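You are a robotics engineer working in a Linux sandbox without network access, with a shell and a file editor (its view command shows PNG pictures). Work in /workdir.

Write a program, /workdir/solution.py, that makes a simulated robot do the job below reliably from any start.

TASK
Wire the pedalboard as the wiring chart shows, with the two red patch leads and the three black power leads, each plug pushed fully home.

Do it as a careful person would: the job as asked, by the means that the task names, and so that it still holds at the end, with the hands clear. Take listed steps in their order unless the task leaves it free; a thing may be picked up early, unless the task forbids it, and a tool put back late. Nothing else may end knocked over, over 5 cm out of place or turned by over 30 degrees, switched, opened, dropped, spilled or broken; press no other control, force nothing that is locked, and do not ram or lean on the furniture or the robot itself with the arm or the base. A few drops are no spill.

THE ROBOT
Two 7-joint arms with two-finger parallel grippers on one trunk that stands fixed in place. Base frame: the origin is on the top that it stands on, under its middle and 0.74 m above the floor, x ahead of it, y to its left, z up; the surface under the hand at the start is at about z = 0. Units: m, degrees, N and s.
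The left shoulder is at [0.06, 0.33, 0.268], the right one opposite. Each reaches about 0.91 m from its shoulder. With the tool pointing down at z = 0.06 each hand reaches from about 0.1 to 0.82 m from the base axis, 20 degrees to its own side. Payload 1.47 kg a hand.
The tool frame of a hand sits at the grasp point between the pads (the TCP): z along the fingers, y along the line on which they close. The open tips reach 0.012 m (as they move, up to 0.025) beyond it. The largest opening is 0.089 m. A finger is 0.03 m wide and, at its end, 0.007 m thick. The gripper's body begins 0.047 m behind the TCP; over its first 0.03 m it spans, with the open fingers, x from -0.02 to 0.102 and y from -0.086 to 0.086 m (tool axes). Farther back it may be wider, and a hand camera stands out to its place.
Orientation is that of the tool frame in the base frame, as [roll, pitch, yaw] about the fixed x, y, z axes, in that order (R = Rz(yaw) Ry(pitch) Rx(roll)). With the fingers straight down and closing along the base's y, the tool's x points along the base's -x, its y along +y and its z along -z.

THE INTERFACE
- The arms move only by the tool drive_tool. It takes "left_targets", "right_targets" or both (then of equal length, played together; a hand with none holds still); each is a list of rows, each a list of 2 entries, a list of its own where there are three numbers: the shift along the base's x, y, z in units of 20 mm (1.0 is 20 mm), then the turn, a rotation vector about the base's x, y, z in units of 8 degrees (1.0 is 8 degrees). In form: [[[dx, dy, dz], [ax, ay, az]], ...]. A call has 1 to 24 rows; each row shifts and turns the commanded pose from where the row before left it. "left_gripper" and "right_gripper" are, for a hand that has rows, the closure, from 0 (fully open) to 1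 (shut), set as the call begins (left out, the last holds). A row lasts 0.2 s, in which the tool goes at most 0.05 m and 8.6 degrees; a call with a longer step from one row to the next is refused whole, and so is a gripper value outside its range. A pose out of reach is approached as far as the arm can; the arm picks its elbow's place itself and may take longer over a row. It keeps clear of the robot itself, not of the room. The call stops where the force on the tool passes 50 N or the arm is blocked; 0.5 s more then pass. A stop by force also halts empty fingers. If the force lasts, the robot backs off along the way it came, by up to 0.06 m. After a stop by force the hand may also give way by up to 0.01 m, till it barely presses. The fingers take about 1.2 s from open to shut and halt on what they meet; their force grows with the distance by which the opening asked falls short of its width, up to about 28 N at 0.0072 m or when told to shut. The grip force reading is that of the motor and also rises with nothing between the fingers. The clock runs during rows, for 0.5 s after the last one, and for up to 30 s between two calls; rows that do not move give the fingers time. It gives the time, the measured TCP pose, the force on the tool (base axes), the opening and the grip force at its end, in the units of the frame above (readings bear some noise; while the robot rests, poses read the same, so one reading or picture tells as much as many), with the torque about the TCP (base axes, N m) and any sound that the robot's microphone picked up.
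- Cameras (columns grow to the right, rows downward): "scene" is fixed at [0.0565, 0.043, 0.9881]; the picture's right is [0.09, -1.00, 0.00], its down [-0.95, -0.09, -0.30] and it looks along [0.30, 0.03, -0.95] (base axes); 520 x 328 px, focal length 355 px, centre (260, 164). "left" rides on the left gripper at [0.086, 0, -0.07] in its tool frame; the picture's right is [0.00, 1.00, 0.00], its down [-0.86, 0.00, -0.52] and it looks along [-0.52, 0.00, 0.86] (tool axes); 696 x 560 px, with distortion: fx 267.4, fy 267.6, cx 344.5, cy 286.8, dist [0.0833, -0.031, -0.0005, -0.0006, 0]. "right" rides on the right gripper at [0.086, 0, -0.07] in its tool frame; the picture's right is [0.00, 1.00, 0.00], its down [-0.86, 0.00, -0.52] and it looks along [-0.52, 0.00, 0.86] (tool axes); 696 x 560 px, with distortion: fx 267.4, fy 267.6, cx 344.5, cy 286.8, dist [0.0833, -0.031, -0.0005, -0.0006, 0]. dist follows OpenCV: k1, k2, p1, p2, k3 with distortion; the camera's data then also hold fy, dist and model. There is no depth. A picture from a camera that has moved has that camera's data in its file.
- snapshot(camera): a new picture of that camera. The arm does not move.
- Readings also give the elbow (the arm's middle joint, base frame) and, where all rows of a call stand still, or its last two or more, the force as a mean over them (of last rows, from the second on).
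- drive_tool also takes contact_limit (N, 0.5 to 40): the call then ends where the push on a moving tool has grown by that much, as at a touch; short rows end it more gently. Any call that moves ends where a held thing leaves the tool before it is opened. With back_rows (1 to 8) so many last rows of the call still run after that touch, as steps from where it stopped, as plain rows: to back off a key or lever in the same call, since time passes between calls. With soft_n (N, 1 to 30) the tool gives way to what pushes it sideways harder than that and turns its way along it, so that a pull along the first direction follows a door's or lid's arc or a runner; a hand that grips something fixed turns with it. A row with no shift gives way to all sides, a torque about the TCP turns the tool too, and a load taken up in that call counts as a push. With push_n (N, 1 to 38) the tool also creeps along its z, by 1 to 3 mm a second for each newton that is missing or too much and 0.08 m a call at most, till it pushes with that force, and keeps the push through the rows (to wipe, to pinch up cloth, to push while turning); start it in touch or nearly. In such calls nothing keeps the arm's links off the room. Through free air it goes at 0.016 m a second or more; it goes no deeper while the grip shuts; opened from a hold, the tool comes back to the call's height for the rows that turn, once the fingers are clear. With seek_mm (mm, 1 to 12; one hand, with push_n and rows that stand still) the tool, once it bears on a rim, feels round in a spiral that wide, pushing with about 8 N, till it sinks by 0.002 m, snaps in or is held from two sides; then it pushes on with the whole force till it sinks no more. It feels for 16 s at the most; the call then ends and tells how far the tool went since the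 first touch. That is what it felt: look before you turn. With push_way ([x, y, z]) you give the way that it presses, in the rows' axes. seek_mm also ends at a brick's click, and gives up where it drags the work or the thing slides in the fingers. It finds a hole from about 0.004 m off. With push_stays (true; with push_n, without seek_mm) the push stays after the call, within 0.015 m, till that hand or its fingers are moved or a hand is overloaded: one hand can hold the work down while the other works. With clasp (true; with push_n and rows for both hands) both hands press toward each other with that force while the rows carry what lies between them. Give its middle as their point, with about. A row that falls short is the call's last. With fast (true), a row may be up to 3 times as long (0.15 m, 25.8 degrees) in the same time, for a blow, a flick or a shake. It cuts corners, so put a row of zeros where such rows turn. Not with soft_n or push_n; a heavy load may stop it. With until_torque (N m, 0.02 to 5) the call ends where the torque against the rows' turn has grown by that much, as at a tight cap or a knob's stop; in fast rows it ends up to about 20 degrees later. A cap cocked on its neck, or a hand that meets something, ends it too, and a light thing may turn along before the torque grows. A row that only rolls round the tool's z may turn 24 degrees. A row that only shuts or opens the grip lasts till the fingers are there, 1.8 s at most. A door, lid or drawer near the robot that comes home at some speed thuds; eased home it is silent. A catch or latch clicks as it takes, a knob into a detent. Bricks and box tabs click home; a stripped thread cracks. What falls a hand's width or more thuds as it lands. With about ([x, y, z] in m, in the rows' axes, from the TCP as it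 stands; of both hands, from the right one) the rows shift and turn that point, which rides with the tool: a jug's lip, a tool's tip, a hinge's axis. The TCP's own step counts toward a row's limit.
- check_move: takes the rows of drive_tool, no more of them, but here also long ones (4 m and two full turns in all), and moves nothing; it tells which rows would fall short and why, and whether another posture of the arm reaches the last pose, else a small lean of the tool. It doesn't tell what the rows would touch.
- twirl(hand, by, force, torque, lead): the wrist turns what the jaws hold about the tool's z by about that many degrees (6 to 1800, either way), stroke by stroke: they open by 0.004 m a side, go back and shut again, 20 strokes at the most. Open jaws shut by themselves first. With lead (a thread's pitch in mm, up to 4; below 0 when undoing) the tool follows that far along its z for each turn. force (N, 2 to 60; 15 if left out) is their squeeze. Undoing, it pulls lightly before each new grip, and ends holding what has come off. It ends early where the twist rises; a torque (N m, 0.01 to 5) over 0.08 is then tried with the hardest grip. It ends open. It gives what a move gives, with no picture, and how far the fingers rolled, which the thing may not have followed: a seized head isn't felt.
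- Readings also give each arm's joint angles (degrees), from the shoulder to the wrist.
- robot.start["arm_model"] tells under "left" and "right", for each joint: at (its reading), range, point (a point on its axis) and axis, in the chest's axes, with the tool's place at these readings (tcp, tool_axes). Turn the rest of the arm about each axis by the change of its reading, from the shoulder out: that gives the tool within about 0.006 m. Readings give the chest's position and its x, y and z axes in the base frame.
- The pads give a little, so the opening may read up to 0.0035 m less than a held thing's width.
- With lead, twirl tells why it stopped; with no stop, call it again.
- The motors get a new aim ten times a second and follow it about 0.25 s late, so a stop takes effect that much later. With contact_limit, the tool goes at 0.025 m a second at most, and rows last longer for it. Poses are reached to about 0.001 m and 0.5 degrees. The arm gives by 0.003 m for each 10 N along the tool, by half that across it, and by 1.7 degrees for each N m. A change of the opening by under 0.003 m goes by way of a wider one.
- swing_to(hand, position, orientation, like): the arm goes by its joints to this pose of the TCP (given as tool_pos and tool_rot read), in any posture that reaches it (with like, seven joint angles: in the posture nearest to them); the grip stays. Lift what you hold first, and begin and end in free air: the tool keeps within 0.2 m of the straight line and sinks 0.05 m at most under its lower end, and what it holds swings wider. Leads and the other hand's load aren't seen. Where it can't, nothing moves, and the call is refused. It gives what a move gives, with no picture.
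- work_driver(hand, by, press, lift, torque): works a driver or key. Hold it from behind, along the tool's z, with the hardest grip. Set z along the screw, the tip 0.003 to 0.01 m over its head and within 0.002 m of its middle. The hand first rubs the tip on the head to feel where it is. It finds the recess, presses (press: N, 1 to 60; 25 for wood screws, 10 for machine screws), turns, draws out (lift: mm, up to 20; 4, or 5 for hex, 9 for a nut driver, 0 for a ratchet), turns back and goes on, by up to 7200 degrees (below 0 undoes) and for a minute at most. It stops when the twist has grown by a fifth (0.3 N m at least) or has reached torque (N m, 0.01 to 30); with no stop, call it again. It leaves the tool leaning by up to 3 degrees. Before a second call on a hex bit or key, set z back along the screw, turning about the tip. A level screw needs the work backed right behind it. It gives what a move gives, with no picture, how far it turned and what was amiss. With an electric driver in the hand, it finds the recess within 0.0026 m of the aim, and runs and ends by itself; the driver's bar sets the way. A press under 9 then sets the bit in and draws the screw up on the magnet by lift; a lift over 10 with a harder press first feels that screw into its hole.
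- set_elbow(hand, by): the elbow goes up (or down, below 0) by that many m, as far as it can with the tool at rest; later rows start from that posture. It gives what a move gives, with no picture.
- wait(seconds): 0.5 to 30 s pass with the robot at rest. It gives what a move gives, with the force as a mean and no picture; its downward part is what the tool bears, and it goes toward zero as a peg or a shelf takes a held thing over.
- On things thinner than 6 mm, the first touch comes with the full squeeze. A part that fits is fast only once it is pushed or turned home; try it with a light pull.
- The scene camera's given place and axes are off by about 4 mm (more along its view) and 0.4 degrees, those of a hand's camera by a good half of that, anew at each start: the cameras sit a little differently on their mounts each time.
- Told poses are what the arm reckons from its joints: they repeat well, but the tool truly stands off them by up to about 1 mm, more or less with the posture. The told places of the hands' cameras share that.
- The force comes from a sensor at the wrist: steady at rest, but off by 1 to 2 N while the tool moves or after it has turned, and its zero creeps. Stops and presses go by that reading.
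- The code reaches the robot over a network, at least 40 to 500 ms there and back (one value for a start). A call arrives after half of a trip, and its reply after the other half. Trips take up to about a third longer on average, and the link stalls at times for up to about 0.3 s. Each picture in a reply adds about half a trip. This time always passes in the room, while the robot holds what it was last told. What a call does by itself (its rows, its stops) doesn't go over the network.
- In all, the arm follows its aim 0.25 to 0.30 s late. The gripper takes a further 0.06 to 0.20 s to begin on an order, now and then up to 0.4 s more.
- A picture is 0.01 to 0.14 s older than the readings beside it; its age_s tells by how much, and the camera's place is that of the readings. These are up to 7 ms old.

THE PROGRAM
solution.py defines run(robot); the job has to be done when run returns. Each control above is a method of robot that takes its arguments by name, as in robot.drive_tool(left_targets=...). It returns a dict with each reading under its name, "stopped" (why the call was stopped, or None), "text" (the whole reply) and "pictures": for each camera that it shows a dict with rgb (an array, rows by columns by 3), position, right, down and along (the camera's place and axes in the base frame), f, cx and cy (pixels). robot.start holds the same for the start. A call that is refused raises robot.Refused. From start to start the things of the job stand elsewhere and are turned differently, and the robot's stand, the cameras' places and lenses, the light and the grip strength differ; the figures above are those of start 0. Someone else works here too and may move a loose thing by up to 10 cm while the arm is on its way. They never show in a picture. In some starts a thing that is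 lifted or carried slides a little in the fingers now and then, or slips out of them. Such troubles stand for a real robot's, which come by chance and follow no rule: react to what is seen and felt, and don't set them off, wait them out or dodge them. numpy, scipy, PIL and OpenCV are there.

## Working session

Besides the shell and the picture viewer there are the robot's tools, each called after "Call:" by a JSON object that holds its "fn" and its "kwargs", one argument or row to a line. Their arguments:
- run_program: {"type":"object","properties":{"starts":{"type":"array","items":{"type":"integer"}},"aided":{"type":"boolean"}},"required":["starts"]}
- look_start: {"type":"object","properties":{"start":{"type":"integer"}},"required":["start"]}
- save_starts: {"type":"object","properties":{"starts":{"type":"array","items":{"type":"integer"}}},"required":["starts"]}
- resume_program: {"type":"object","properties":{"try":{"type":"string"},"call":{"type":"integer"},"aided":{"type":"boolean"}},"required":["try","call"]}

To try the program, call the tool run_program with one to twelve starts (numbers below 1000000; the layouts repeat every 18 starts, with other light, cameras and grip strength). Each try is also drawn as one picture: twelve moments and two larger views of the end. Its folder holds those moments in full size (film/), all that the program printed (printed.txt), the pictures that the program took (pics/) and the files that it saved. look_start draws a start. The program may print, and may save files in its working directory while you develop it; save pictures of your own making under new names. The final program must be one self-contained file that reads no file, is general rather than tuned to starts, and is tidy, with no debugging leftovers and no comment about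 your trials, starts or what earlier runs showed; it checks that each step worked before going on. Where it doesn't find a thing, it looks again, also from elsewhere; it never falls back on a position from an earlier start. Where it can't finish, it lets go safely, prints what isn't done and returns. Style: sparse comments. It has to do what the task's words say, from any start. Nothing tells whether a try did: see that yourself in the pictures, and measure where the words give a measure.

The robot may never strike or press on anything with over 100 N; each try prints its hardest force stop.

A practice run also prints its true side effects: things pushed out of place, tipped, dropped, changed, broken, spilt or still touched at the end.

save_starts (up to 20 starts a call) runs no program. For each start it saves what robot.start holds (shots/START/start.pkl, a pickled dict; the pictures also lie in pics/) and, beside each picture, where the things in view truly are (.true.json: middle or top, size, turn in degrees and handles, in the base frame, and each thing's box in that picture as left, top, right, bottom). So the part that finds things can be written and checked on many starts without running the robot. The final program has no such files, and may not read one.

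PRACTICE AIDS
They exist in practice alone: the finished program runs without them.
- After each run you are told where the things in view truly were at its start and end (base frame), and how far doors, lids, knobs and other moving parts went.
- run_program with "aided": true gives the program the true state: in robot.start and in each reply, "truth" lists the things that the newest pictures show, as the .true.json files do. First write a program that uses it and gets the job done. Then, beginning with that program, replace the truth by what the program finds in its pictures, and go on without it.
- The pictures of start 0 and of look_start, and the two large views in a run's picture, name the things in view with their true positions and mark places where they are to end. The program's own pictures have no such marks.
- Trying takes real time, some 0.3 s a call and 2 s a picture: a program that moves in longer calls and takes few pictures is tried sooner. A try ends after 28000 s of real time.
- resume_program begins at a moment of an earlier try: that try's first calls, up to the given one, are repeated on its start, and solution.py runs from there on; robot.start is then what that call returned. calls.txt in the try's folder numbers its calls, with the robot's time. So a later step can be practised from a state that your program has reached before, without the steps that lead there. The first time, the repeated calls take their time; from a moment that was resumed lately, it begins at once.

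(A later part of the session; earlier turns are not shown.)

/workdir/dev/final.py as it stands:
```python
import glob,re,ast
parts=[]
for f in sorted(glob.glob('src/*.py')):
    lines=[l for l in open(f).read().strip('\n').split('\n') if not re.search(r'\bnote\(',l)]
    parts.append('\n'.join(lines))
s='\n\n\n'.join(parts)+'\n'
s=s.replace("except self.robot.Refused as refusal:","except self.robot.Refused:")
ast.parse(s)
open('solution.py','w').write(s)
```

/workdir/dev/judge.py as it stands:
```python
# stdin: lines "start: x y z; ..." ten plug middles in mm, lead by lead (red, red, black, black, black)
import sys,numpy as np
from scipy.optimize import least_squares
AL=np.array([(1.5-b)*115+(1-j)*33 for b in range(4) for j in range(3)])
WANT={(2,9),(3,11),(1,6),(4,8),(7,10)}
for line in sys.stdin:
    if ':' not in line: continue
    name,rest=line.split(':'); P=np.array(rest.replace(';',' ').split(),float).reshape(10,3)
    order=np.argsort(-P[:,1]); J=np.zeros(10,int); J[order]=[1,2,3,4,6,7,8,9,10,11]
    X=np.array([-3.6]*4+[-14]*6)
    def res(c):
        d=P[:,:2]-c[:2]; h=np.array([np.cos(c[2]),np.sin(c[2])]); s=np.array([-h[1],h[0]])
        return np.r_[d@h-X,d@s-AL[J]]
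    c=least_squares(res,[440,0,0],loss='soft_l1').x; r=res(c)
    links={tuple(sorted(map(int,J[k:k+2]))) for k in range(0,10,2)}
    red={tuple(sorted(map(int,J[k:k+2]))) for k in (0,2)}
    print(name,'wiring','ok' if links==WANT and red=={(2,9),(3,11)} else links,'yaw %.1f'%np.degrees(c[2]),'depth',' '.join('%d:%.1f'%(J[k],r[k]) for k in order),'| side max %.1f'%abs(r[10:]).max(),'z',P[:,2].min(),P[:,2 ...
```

```bash
cd /workdir && python dev/judge.py <<E
1056: 448 86 34; 244 -127 34; 482 122 34; 290 -79 34; 497 152 34; 362 11 34; 417 70 34; 316 -37 34; 339 -13 34; 259 -96 34
27: 454 193 34; 450 -85 34; 453 144 34; 450 -151 34; 443 112 34; 441 -36 34; 444 226 34; 442 30 34; 441 -3 34; 440 -118 35
34: 424 135 34; 446 -142 34; 428 86 34; 451 -208 34; 421 52 34; 432 -94 34; 412 167 34; 427 -28 34; 429 -61 34; 438 -175 34
E
for s in 1056 27 34; do echo == $s; grep -c "leant on\|blocked" runs/036_start$s/log.txt; grep "^wiggle\|^reseat\|^WITHDRAWN\|^RESULT (False" runs/036_start$s/log.txt | tr '\n' ';' | cut -c1-1200; echo; done
python dev/final.py; awk 'length>140' solution.py; python -c "import solution"; rm -rf __pycache__; cp solution.py dev/solution_v10.py; md5sum solution.py; diff solution.py dev/solution_v9.py; grep -n "note(\|open(\|truth" solution.py; python -m pyflakes solution.py 2>&1 | head
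```

```text
1056 wiring ok yaw -6163.7 depth 1:0.3 2:-0.2 3:0.1 4:-0.8 6:0.2 7:0.2 8:0.2 9:0.0 10:-0.2 11:-0.0 | side max 1.2 z 34.0 34.0
27 wiring ok yaw -360.7 depth 1:0.0 2:-0.0 3:-0.4 4:0.4 6:0.4 7:-0.2 8:0.2 9:-0.6 10:0.2 11:0.1 | side max 0.8 z 34.0 35.0
34 wiring ok yaw 4.4 depth 1:0.3 2:-0.6 3:-0.3 4:0.5 6:0.3 7:-0.3 8:0.2 9:0.0 10:-0.1 11:-0.1 | side max 1.2 z 34.0 34.0
== 1056
0
RESULT (False, np.True_);wiggle [0.1 0.1 0.6];WITHDRAWN True -0.3 -24.1;RESULT (False, np.False_);wiggle [-5.2  3.9  1.2];WITHDRAWN True 15.8 -26.0;RESULT (False, np.True_);wiggle [-5.3  2.1  0.3];RESULT (False, np.True_);WITHDRAWN False 12.1 10.0;reseat 9 7.0 1.0;RESULT (False, np.True_);wiggle [-1.7  4.4  1.3];RESULT (False, np.True_);WITHDRAWN False 12.2 9.4;reseat 11 4.5 1.5;RESULT (False, np.True_);wiggle [-2.9  2.  -0.3];RESULT (False, np.False_);wiggle [-0.8  0.6 -1.1];WITHDRAWN True -16.8 -17.2;RESULT (False, np.False_);wiggle [0.1 0.1 0.1];WITHDRAWN True 3.8 -16.7;reseat 6 1.0 2.0;RESULT (False, np.False_);

== 27
0
RESULT (False, np.False_);wiggle [-0.1  0.2  0.2];WITHDRAWN True 4.7 -16.9;RESULT (False, np.True_);wiggle [-3.6  2.2  0.1];RESULT (False, np.False_);wiggle [-0.8  5.   1.6];WITHDRAWN True 11.3 -35.1;RESULT (False, np.True_);wiggle [ 0.8  1.6 -0.3];WITHDRAWN True 12.9 -25.4;RESULT (False, np.False_);wiggle [-0.2  0.4 -0.5];WITHDRAWN True 2.6 -25.6;RESULT (False, np.True_);wiggle [ 4.6 12.7  9.2];RESULT (False, np.True_);wiggle [-0.9  5.3  3. ];RESULT (False, np.True_);WITHDRAWN False 11.6 10.9;reseat 2 2.5 -0.5;reseat 6 1.5 2.0;RESULT (False, np.False_);RESULT (False, np.True_);wiggle [-1.1  4.7  1.4];RESULT (False, np.False_);wiggle [-0.  -0.5  0.1];WITHDRAWN True -17.1 -17.0;

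== 34
0
RESULT (False, np.True_);wiggle [-1.7  3.6  0.4];RESULT (False, np.True_);WITHDRAWN False 11.1 9.4;reseat 2 5.0 -1.5;RESULT (False, np.False_);wiggle [0.1 0.2 0.1];WITHDRAWN True 4.7 -16.5;RESULT (False, np.True_);wiggle [-2.6  4.1  0.4];RESULT (False, np.False_);wiggle [-0.5 -0.3 -0.7];WITHDRAWN True 5.2 -16.5;

deb48c0c95c26cd5d5a638fb6ee84b68  solution.py
796,797d795
<             # The robot swings a tightly folded elbow round by itself; beside the board there is no room for that.
<             barred |= (joints[..., 3] > self.high[3] - 0.17) & (board.local(self.shoulder)[0] > -0.1)
1504c1502
<     def is_in_hole(self, zero):
---
>     def is_in_hole(self):
1507,1508c1505
<         push = (zero - self.arms.force(self.hand)) @ heading(here.yaw)
<         here = here.shifted(-max(0.003, 0.0008 * push) * heading(here.yaw))
---
>         here = here.shifted(-0.003 * heading(here.yaw))
1532c1529
<             if entered and not snapped and self.is_in_hole(zero):
---
>             if entered and not snapped and self.is_in_hole():
1687c1684
<         for _ in range(60):
---
>         for _ in range(50):
python3.13: No module named pyflakes
```

Call:
{"fn": "run_program", "kwargs": {
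  "starts": [2016,2017,2018,2019,2020,2021,2022,2023,2024]
}}

```text
start 2016: the program ran to its end; ended at 562 s after 382 calls; force stops 0; side effects: none; picture: runs/037_start2016/film.png
truly, at the start (base frame, m): red patch lead middle [0.338, 0.01, 0.003]; patch plug middle [0.338, 0.252, 0.007], turned 7.0 degrees; patch plug middle [0.338, -0.232, 0.007], turned 174.0 degrees; red patch lead middle [0.24, 0.107, 0.003]; patch plug middle [0.21, 0.347, 0.007], turned 17.0 degrees; patch plug middle [0.268, -0.133, 0.007], turned 172.0 degrees; black power lead middle [0.367, 0.033, 0.002]; power plug middle [0.369, 0.22, 0.005], turned 179.0 degrees; power plug middle [0.365, -0.154, 0.005], turned 0.0 degrees; black power lead middle [0.297, -0.014, 0.002]; power plug middle [0.292, 0.173, 0.005], turned -179.0 degrees; power plug middle [0.303, -0.2, 0.005], turned 2.0 degrees; black power lead middle [0.196, -0.007, 0.002]; power plug middle [0.165, 0.177, 0.005], turned -171.0 degrees; power plug middle [0.23, -0.191, 0.005], turned 11.0 degrees; pedalboard middle [0.487, 0.014, 0.039], turned -96.0 degrees
truly, at the end (base frame, m): red patch lead middle [0.321, 0.032, 0.015]; patch plug middle [0.445, 0.158, 0.034], turned -94.0 degrees; patch plug middle [0.418, -0.119, 0.034], turned -100.0 degrees; red patch lead middle [0.319, -0.026, 0.019]; patch plug middle [0.44, 0.109, 0.034], turned -93.0 degrees; patch plug middle [0.412, -0.184, 0.034], turned -99.0 degrees; black power lead middle [0.326, 0.012, 0.017]; power plug middle [0.427, 0.077, 0.034], turned -95.0 degrees; power plug middle [0.413, -0.069, 0.034], turned -97.0 degrees; black power lead middle [0.34, 0.098, 0.019]; power plug middle [0.438, 0.192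, 0.034], turned -93.0 degrees; power plug middle [0.419, -0.003, 0.034], turned -107.0 degrees; black power lead middle [0.313, -0.088, 0.021]; power plug middle [0.416, -0.036, 0.035], turned 98.0 degrees; power plug middle [0.405, -0.151, 0.034], turned 88.0 degrees
Trying again: a finger came down on something

start 2017: the program ran to its end; ended at 636 s after 406 calls; force stops 0; side effects: none; picture: runs/037_start2017/film.png
truly, at the start (base frame, m): red patch lead middle [0.349, -0.003, 0.004]; patch plug middle [0.341, 0.237, 0.007], turned 11.0 degrees; patch plug middle [0.325, -0.244, 0.007], turned 176.0 degrees; red patch lead middle [0.275, 0.081, 0.003]; patch plug middle [0.281, 0.323, 0.007], turned 12.0 degrees; patch plug middle [0.268, -0.161, 0.007], turned 159.0 degrees; black power lead middle [0.427, -0.077, 0.002]; power plug middle [0.369, 0.101, 0.005], turned 18.0 degrees; power plug middle [0.482, -0.255, 0.005], turned -162.0 degrees; black power lead middle [0.327, -0.037, 0.002]; power plug middle [0.306, 0.143, 0.005], turned 166.0 degrees; power plug middle [0.374, -0.217, 0.005], turned 5.0 degrees; black power lead middle [0.187, 0.073, 0.002]; power plug middle [0.171, 0.26, 0.005], turned -175.0 degrees; power plug middle [0.205, -0.112, 0.005], turned 6.0 degrees; pedalboard middle [0.488, 0.039, 0.04], turned -85.0 degrees
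truly, at the end (base frame, m): red patch lead middle [0.34, -0.034, 0.018]; patch plug middle [0.422, 0.11, 0.034], turned -84.0 degrees; patch plug middle [0.459, -0.183, 0.034], turned -81.0 degrees; red patch lead middle [0.323, 0.008, 0.017]; patch plug middle [0.416, 0.158, 0.034], turned -66.0 degrees; patch plug middle [0.451, -0.118, 0.034], turned -83.0 degrees; black power lead middle [0.337, 0.06, 0.021]; power plug middle [0.402, 0.189, 0.034], turned -74.0 degrees; power plug middle [0.426, -0.005, 0.034], turned 97.0 degrees; black power lead middle [0.335, -0.008, 0.016]; power plug middle [0.416, 0.076, 0.034], turned -83.0 degrees; power plug middle [0.434, -0.07, 0.034], turned 108.0 degrees; black power lead middle [0.34, -0.11, 0.022]; power plug middle [0.43, -0.037, 0.034], turned -87.0 degrees; power plug middle [0.445, -0.152, 0.034], turned 97.0 degrees
Trying again: the left hand didn't get there: stopped in row 8 (left hand): the force on the tool changed by as much as was asked; the commanded pose now lies on the row's line, as far along as the tool got

start 2018: the program ran to its end; ended at 613 s after 392 calls; force stops 0; side effects: none; picture: runs/037_start2018/film.png
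truly, at the start (base frame, m): red patch lead middle [0.33, 0.001, 0.004]; patch plug middle [0.343, 0.243, 0.007], turned 177.0 degrees; patch plug middle [0.318, -0.24, 0.007], turned -3.0 degrees; red patch lead middle [0.255, -0.013, 0.003]; patch plug middle [0.265, 0.229, 0.007], turned 8.0 degrees; patch plug middle [0.243, -0.254, 0.007], turned 163.0 degrees; black power lead middle [0.382, -0.06, 0.002]; power plug middle [0.402, 0.126, 0.005], turned 173.0 degrees; power plug middle [0.361, -0.245, 0.005], turned -6.0 degrees; black power lead middle [0.34, 0.062, 0.002]; power plug middle [0.376, 0.244, 0.005], turned -7.0 degrees; power plug middle [0.289, -0.117, 0.005], turned 167.0 degrees; black power lead middle [0.222, -0.039, 0.002]; power plug middle [0.241, 0.147, 0.005], turned 174.0 degrees; power plug middle [0.206, -0.225, 0.005], turned -5.0 degrees; cream control knob middle [0.398, 0.378, 0.01], turned -90.0 degrees
truly, at the end (base frame, m): red patch lead middle [0.333, -0.004, 0.016]; patch plug middle [0.44, 0.134, 0.034], turned -85.0 degrees; patch plug middle [0.448, -0.144, 0.034], turned -89.0 degrees; red patch lead middle [0.338, -0.064, 0.019]; patch plug middle [0.441, 0.085, 0.034], turned -69.0 degrees; patch plug middle [0.45, -0.21, 0.034], turned -91.0 degrees; black power lead middle [0.34, -0.025, 0.015]; power plug middle [0.432, 0.052, 0.034], turned -86.0 degrees; power plug middle [0.436, -0.095, 0.034], turned -90.0 degrees; black power lead middle [0.343, 0.064, 0.02]; power plug middle [0.428, 0.167, 0.034], turned 65.0 degrees; power plug middle [0.434, -0.029, 0.034], turned -89.0 degrees; black power lead middle [0.339, -0.123, 0.02]; power plug middle [0.435, -0.062, 0.034], turned 92.0 degrees; power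 plug middle [0.439, -0.177, 0.034], turned -84.0 degrees

start 2019: the program ran to its end; ended at 620 s after 379 calls; force stops 0; side effects: none; picture: runs/037_start2019/film.png
truly, at the start (base frame, m): red patch lead middle [0.346, -0.011, 0.003]; patch plug middle [0.34, 0.231, 0.007], turned 9.0 degrees; patch plug middle [0.351, -0.253, 0.007], turned 175.0 degrees; red patch lead middle [0.266, -0.087, 0.004]; patch plug middle [0.158, 0.12, 0.007], turned 37.0 degrees; patch plug middle [0.297, -0.324, 0.007], turned -177.0 degrees; black power lead middle [0.386, -0.089, 0.002]; power plug middle [0.364, 0.096, 0.005], turned -174.0 degrees; power plug middle [0.407, -0.275, 0.005], turned 7.0 degrees; black power lead middle [0.276, 0.086, 0.002]; power plug middle [0.24, 0.269, 0.005], turned -169.0 degrees; power plug middle [0.31, -0.098, 0.005], turned 11.0 degrees; black power lead middle [0.218, -0.016, 0.002]; power plug middle [0.218, 0.171, 0.005], turned -180.0 degrees; power plug middle [0.222, -0.203, 0.005], turned 1.0 degrees; pedalboard middle [0.495, 0.025, 0.039], turned -87.0 degrees
truly, at the end (base frame, m): red patch lead middle [0.326, 0.015, 0.016]; patch plug middle [0.427, 0.159, 0.034], turned -83.0 degrees; patch plug middle [0.447, -0.118, 0.034], turned -87.0 degrees; red patch lead middle [0.334, -0.044, 0.018]; patch plug middle [0.431, 0.11, 0.034], turned -85.0 degrees; patch plug middle [0.452, -0.184, 0.034], turned -93.0 degrees; black power lead middle [0.337, -0.011, 0.015]; power plug middle [0.423, 0.077, 0.034], turned -86.0 degrees; power plug middle [0.433, -0.07, 0.034], turned 96.0 degrees; black power lead middle [0.334, 0.082, 0.018]; power plug middle [0.414, 0.192, 0.034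], turned -82.0 degrees; power plug middle [0.428, -0.004, 0.034], turned 97.0 degrees; black power lead middle [0.337, -0.103, 0.02]; power plug middle [0.431, -0.037, 0.034], turned -83.0 degrees; power plug middle [0.439, -0.151, 0.034], turned -83.0 degrees

start 2020: the program ran to its end; ended at 597 s after 411 calls; force stops 0; side effects: none; picture: runs/037_start2020/film.png
truly, at the start (base frame, m): red patch lead middle [0.342, 0.005, 0.003]; patch plug middle [0.339, 0.247, 0.007], turned 9.0 degrees; patch plug middle [0.344, -0.237, 0.007], turned 173.0 degrees; red patch lead middle [0.266, -0.079, 0.003]; patch plug middle [0.267, 0.163, 0.007], turned 10.0 degrees; patch plug middle [0.262, -0.321, 0.007], turned 165.0 degrees; black power lead middle [0.374, 0.01, 0.002]; power plug middle [0.374, 0.197, 0.005], turned 179.0 degrees; power plug middle [0.374, -0.177, 0.005], turned 1.0 degrees; black power lead middle [0.301, 0.114, 0.002]; power plug middle [0.281, 0.3, 0.005], turned -174.0 degrees; power plug middle [0.321, -0.071, 0.005], turned 7.0 degrees; black power lead middle [0.216, -0.061, 0.002]; power plug middle [0.205, 0.125, 0.005], turned -177.0 degrees; power plug middle [0.23, -0.247, 0.005], turned 4.0 degrees; pedalboard middle [0.482, -0.016, 0.039], turned -85.0 degrees
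truly, at the end (base frame, m): red patch lead middle [0.311, -0.028, 0.016]; patch plug middle [0.41, 0.118, 0.034], turned -74.0 degrees; patch plug middle [0.434, -0.159, 0.034], turned -87.0 degrees; red patch lead middle [0.32, -0.086, 0.019]; patch plug middle [0.415, 0.069, 0.034], turned -5.0 degrees; patch plug middle [0.439, -0.225, 0.034], turned -85.0 degrees; black power lead middle [0.32, -0.043, 0.016]; power plug middle [0.407, 0.035, 0.034], turned -83.0 degrees; power plug middle [0.419, -0.111, 0.034], turned -85.0 degrees; black power lead middle [0.319, 0.041, 0.015]; power plug middle [0.397, 0.15, 0.034], turned -84.0 degrees; power plug middle [0.414, -0.045, 0.034], turned 100.0 degrees; black power lead middle [0.324, -0.145, 0.02]; power plug middle [0.417, -0.078, 0.034], turned 94.0 degrees; power plug middle [0.426, -0.193, 0.034], turned -80.0 degrees
Trying again: the left hand didn't get there: stopped in row 10 (left hand): the force on the tool changed by as much as was asked; the commanded pose now lies on the row's line, as far along as the tool got
Trying again: a finger came down on something

start 2021: the program ran to its end; ended at 758 s after 442 calls; force stops 0; side effects: none; picture: runs/037_start2021/film.png
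truly, at the start (base frame, m): red patch lead middle [0.352, 0.055, 0.003]; patch plug middle [0.361, 0.297, 0.007], turned -175.0 degrees; patch plug middle [0.34, -0.187, 0.007], turned -2.0 degrees; red patch lead middle [0.307, -0.072, 0.003]; patch plug middle [0.268, 0.167, 0.007], turned 24.0 degrees; patch plug middle [0.344, -0.311, 0.007], turned 168.0 degrees; black power lead middle [0.301, -0.017, 0.005]; power plug middle [0.143, 0.02, 0.006], turned 94.0 degrees; power plug middle [0.375, -0.164, 0.005], turned -178.0 degrees; black power lead middle [0.325, 0.126, 0.002]; power plug middle [0.329, 0.313, 0.005], turned 178.0 degrees; power plug middle [0.322, -0.061, 0.005], turned -1.0 degrees; black power lead middle [0.216, 0.041, 0.002]; power plug middle [0.222, 0.228, 0.005], turned 178.0 degrees; power plug middle [0.214, -0.145, 0.005], turned -1.0 degrees; cream control knob middle [0.398, 0.378, 0.01], turned -90.0 degrees
truly, at the end (base frame, m): red patch lead middle [0.371, -0.011, 0.01]; patch plug middle [0.449, 0.131, 0.034], turned 66.0 degrees; patch plug middle [0.449, -0.147, 0.034], turned -90.0 degrees; red patch lead middle [0.343, -0.064, 0.016]; patch plug middle [0.449, 0.082, 0.034], turned -88.0 degrees; patch plug middle [0.449, -0.213, 0.034], turned 96.0 degrees; black power lead middle [0.356, 0.072, 0.018]; power plug middle [0.439, 0.164, 0.034], turned -89.0 degrees; power plug middle [0.439, -0.032, 0.034], turned -94.0 degrees; black power lead middle [0.353, -0.02, 0.023]; power plug middle [0.439, 0.049, 0.034], turned 94.0 degrees; power plug middle [0.439, -0.098, 0.034], turned 90.0 degrees; black power lead middle [0.34, -0.125, 0.025]; power plug middle [0.439, -0.065, 0.034], turned -92.0 degrees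; power plug middle [0.439, -0.18, 0.034], turned 91.0 degrees
Trying again: the right hand didn't get there: stopped in row 11 (right hand): the force on the tool changed by as much as was asked; the commanded pose now lies on the row's line, as far along as the tool got
Trying again: the plug didn't go into FUZZ IN

start 2022: the program ran to its end; ended at 765 s after 475 calls; force stops 0; side effects: none; picture: runs/037_start2022/film.png
truly, at the start (base frame, m): red patch lead middle [0.38, -0.109, 0.003]; patch plug middle [0.328, 0.127, 0.007], turned 23.0 degrees; patch plug middle [0.432, -0.345, 0.007], turned -176.0 degrees; red patch lead middle [0.285, 0.057, 0.003]; patch plug middle [0.294, 0.299, 0.007], turned 8.0 degrees; patch plug middle [0.274, -0.185, 0.007], turned 163.0 degrees; black power lead middle [0.399, 0.02, 0.003]; power plug middle [0.395, 0.206, 0.005], turned 0.0 degrees; power plug middle [0.386, -0.165, 0.006], turned -168.0 degrees; black power lead middle [0.374, 0.097, 0.003]; power plug middle [0.337, 0.28, 0.005], turned -171.0 degrees; power plug middle [0.423, -0.083, 0.006], turned 9.0 degrees; black power lead middle [0.221, -0.043, 0.002]; power plug middle [0.208, 0.143, 0.005], turned -176.0 degrees; power plug middle [0.237, -0.229, 0.005], turned 5.0 degrees; pedalboard middle [0.501, -0.013, 0.039], turned -90.0 degrees
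truly, at the end (base frame, m): red patch lead middle [0.339, -0.065, 0.019]; patch plug middle [0.439, 0.076, 0.034], turned -89.0 degrees; patch plug middle [0.443, -0.22, 0.034], turned -93.0 degrees; red patch lead middle [0.33, -0.018, 0.015]; patch plug middle [0.438, 0.125, 0.034], turned -82.0 degrees; patch plug middle [0.442, -0.153, 0.034], turned -90.0 degrees; black power lead middle [0.353, 0.053, 0.015]; power plug middle [0.428, 0.158, 0.034], turned -88.0 degrees; power plug middle [0.43, -0.039, 0.034], turned -120.0 degrees; black power lead middle [0.336, -0.027, 0.022]; power plug middle [0.429, 0.042, 0.034], turned 91.0 degrees; power plug middle [0.431, -0.105, 0.034], turned 91.0 degrees; black power lead middle [0.333, -0.135, 0.03]; power plug middle [0.431, -0.071, 0.034], turned 93.0 degrees; power plug middle [0.433, -0.186, 0.034], turned -84.0 degrees
Trying again: the right hand didn't get there: stopped in row 11 (right hand): the force on the tool changed by as much as was asked; the commanded pose now lies on the row's line, as far along as the tool got
Trying again: the lead caught or slipped: stopped in row 8 (right hand): the force on the tool changed by as much as was asked; the commanded pose now lies on the row's line, as far along as the tool got
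Trying again: the lead caught or slipped: stopped in row 11 (right hand): the force on the tool changed by as much as was asked; the commanded pose now lies on the row's line, as far along as the tool got
Trying again: the plug isn't held
Trying again: the right hand didn't get there: stopped in row 9 (right hand): the force on the tool changed by as much as was asked; the commanded pose now lies on the row's line, as far along as the tool got

start 2023: the program ran to its end; ended at 1324 s after 867 calls; force stops 0; side effects: none; picture: runs/037_start2023/film.png
truly, at the start (base frame, m): red patch lead middle [0.337, 0.01, 0.004]; patch plug middle [0.339, 0.252, 0.007], turned 179.0 degrees; patch plug middle [0.339, -0.232, 0.007], turned 1.0 degrees; red patch lead middle [0.24, -0.064, 0.003]; patch plug middle [0.194, 0.173, 0.007], turned 156.0 degrees; patch plug middle [0.288, -0.301, 0.007], turned 19.0 degrees; black power lead middle [0.351, 0.033, 0.004]; power plug middle [0.369, 0.217, 0.005], turned 179.0 degrees; power plug middle [0.289, -0.14, 0.005], turned -31.0 degrees; black power lead middle [0.331, -0.049, 0.002]; power plug middle [0.289, 0.132, 0.005], turned 5.0 degrees; power plug middle [0.386, -0.228, 0.005], turned -167.0 degrees; black power lead middle [0.261, 0.052, 0.003]; power plug middle [0.283, 0.238, 0.005], turned -6.0 degrees; power plug middle [0.212, -0.126, 0.006], turned 158.0 degrees; pedalboard middle [0.485, 0.068, 0.039], turned -94.0 degrees
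truly, at the end (base frame, m): red patch lead middle [0.352, 0.035, 0.024]; patch plug middle [0.438, 0.162, 0.034], turned -93.0 degrees; patch plug middle [0.417, -0.132, 0.034], turned -95.0 degrees; red patch lead middle [0.331, 0.099, 0.018]; patch plug middle [0.441, 0.211, 0.034], turned 83.0 degrees; patch plug middle [0.422, -0.067, 0.034], turned 149.0 degrees; black power lead middle [0.394, -0.028, 0.01]; power plug middle [0.417, 0.016, 0.034], turned 82.0 degrees; power plug middle [0.415, -0.017, 0.034], turned -95.0 degrees; black power lead middle [0.389, 0.076, 0.041]; power plug middle [0.432, 0.24, 0.034], turned -81.0 degrees; power plug middle [0.407, -0.094, 0.034], turned -111.0 degrees; black power lead middle [0.424, 0.069, 0.06]; power plug middle [0.425, 0.129, 0.034], turned -93.0 degrees; power plug middle [0.419, 0.049, 0.033], turned -97.0 degrees
Trying again: the lead caught or slipped: stopped in row 3 (left hand): the force on the tool changed by as much as was asked; the commanded pose now lies on the row's line, as far along as the tool got
Trying again: a finger came down on something
Trying again: the plug has moved
Trying again: the plug has moved
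Trying again: the plug has moved
Trying again: the lead caught or slipped: stopped in row 3 (left hand): the force on the tool changed by as much as was asked; the commanded pose now lies on the row's line, as far along as the tool got
Trying again: the lead caught or slipped: stopped in row 4 (left hand): the force on the tool changed by as much as was asked; the commanded pose now lies on the row's line, as far along as the tool got
Trying again: the right hand didn't get there: stopped in row 8 (right hand): the force on the tool changed by as much as was asked; the commanded pose now lies on the row's line, as far along as the tool got
Trying again: the right hand didn't get there: stopped in row 8 (right hand): the force on the tool changed by as much as was asked; the commanded pose now lies on the row's line, as far along as the tool got
Trying again: the right hand didn't get there: stopped in row 8 (right hand): the force on the tool changed by as much as was asked; the commanded pose now lies on the row's line, as far along as the tool got
Not done: the plug in FUZZ DC doesn't look fully home

start 2024: the program ran to its end; ended at 809 s after 486 calls; force stops 0; side effects: none; picture: runs/037_start2024/film.png
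truly, at the start (base frame, m): red patch lead middle [0.356, -0.109, 0.003]; patch plug middle [0.337, 0.133, 0.007], turned 12.0 degrees; patch plug middle [0.375, -0.35, 0.007], turned 177.0 degrees; red patch lead middle [0.26, 0.062, 0.003]; patch plug middle [0.246, 0.303, 0.007], turned 13.0 degrees; patch plug middle [0.273, -0.18, 0.007], turned 169.0 degrees; black power lead middle [0.373, 0.003, 0.002]; power plug middle [0.372, 0.189, 0.005], turned 179.0 degrees; power plug middle [0.374, -0.184, 0.005], turned 3.0 degrees; black power lead middle [0.299, -0.024, 0.002]; power plug middle [0.286, 0.162, 0.005], turned -176.0 degrees; power plug middle [0.313, -0.21, 0.005], turned 5.0 degrees; black power lead middle [0.186, -0.006, 0.002]; power plug middle [0.23, 0.175, 0.005], turned 166.0 degrees; power plug middle [0.145, -0.188, 0.005], turned -13.0 degrees; wiring chart middle [0.661, 0.02, 0.191], turned -90.0 degrees
truly, at the end (base frame, m): red patch lead middle [0.323, 0.013, 0.016]; patch plug middle [0.445, 0.152, 0.034], turned -95.0 degrees; patch plug middle [0.413, -0.141, 0.034], turned -109.0 degrees; red patch lead middle [0.324, 0.074, 0.019]; patch plug middle [0.451, 0.201, 0.034], turned -95.0 degrees; patch plug middle [0.42, -0.076, 0.034], turned 86.0 degrees; black power lead middle [0.344, 0.143, 0.019]; power plug middle [0.444, 0.235, 0.034], turned -95.0 degrees; power plug middle [0.423, 0.04, 0.034], turned -96.0 degrees; black power lead middle [0.329, 0.048, 0.017]; power plug middle [0.432, 0.12, 0.034], turned -96.0 degrees; power plug middle [0.415, -0.026, 0.034], turned 87.0 degrees; black power lead middle [0.315, -0.04, 0.023]; power plug middle [0.419, 0.007, 0.034], turned 85.0 degrees; power plug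 middle [0.406, -0.107, 0.034], turned -97.0 degrees
Trying again: the plug isn't held
Trying again: a finger came down on something
Trying again: the plug isn't held
Trying again: the plug isn't held
```

```bash
cd /workdir && python dev/judge.py <<E
2016: 445 158 34; 418 -119 34; 440 109 34; 412 -184 34; 427 77 34; 413 -69 34; 438 192 34; 419 -3 34; 416 -36 35; 405 -151 34
2017: 422 110 34; 459 -183 34; 416 158 34; 451 -118 34; 402 189 34; 426 -5 34; 416 76 34; 434 -70 34; 430 -37 34; 445 -152 34
2018: 440 134 34; 448 -144 34; 441 85 34; 450 -210 34; 432 52 34; 436 -95 34; 428 167 34; 434 -29 34; 435 -62 34; 439 -177 34
2019: 427 159 34; 447 -118 34; 431 110 34; 452 -184 34; 423 77 34; 433 -70 34; 414 192 34; 428 -4 34; 431 -37 34; 439 -151 34
2020: 410 118 34; 434 -159 34; 415 69 34; 439 -225 34; 407 35 34; 419 -111 34; 397 150 34; 414 -45 34; 417 -78 34; 426 -193 34
2021: 449 131 34; 449 -147 34; 449 82 34; 449 -213 34; 439 164 34; 439 -32 34; 439 49 34; 439 -98 34; 439 -65 34; 439 -180 34
2022: 439 76 34; 443 -220 34; 438 125 34; 442 -153 34; 428 158 34; 430 -39 34; 429 42 34; 431 -105 34; 431 -71 34; 433 -186 34
2023: 438 162 34; 417 -132 34; 441 211 34; 422 -67 34; 417 16 34; 415 -17 34; 432 240 34; 407 -94 34; 425 129 34; 419 49 33
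2024: 445 152 34; 413 -141 34; 451 201 34; 420 -76 34; 444 235 34; 423 40 34; 432 120 34; 415 -26 34; 419 7 34; 406 -107 34
E
ls runs/037_start2023 runs/037_start2023/pics | head -40; ls runs/037_start2023/pics/*.png | wc -l; head -5 runs/037_start2023/calls.txt
```

```text
2016 wiring ok yaw -5.5 depth 1:0.1 2:-0.1 3:-0.3 4:0.2 6:-0.1 7:0.1 8:0.3 9:-0.3 10:0.2 11:-0.1 | side max 0.9 z 34.0 35.0
2017 wiring ok yaw 7.2 depth 1:0.3 2:-0.1 3:-0.1 4:0.1 6:-0.1 7:-0.2 8:-0.3 9:0.2 10:0.4 11:-0.0 | side max 1.3 z 34.0 34.0
2018 wiring ok yaw 1.7 depth 1:-0.3 2:0.3 3:-0.1 4:0.3 6:-0.2 7:-0.2 8:-0.2 9:-0.0 10:0.4 11:-0.0 | side max 0.8 z 34.0 34.0
2019 wiring ok yaw 4.1 depth 1:-0.3 2:-0.1 3:0.4 4:0.4 6:-0.4 7:0.2 8:-0.2 9:-0.1 10:-0.0 11:0.2 | side max 1.1 z 34.0 34.0
2020 wiring ok yaw 4.8 depth 1:-0.3 2:-0.4 3:0.5 4:0.0 6:0.3 7:0.5 8:-0.3 9:0.2 10:-0.2 11:-0.3 | side max 1.0 z 34.0 34.0
2021 wiring ok yaw -0.0 depth 1:0.1 2:-0.3 3:-0.3 4:0.2 6:0.2 7:0.2 8:0.2 9:-0.2 10:0.2 11:-0.2 | side max 0.6 z 34.0 34.0
2022 wiring ok yaw 0.8 depth 1:0.5 2:-0.4 3:-0.0 4:-0.1 6:-0.2 7:0.3 8:-0.2 9:-0.2 10:0.7 11:-0.2 | side max 1.1 z 34.0 34.0
2023 wiring {(4, 6), (2, 9), (1, 10), (7, 8), (3, 11)} yaw -4.0 depth 1:-0.6 2:0.0 3:0.4 4:0.2 6:-0.2 7:0.1 8:0.4 9:0.5 10:-2.2 11:0.1 | side max 5.1 z 33.0 34.0
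2024 wiring ok yaw -6.3 depth 1:-0.2 2:0.1 3:-0.5 4:0.5 6:0.4 7:0.1 8:-0.2 9:-0.1 10:-0.2 11:0.1 | side max 0.9 z 34.0 34.0
runs/037_start2023:
calls.txt
film
film.png
pics
printed.txt
solution.py

runs/037_start2023/pics:
000_left.json
000_left.png
000_right.json
000_right.png
000_scene.json
000_scene.png
006_right.json
006_right.png
008_right.json
008_right.png
011_right.json
011_right.png
013_right.json
013_right.png
016_right.json
016_right.png
020_right.json
020_right.png
024_left.json
024_left.png
026_left.json
026_left.png
029_left.json
029_left.png
033_left.json
033_left.png
035_left.json
035_left.png
038_left.json
038_left.png
050_left.json
155
1 1.9 s drive_tool
2 3.9 s drive_tool
3 5.7 s swing_to
4 7.5 s swing_to
5 7.7 s snapshot
```

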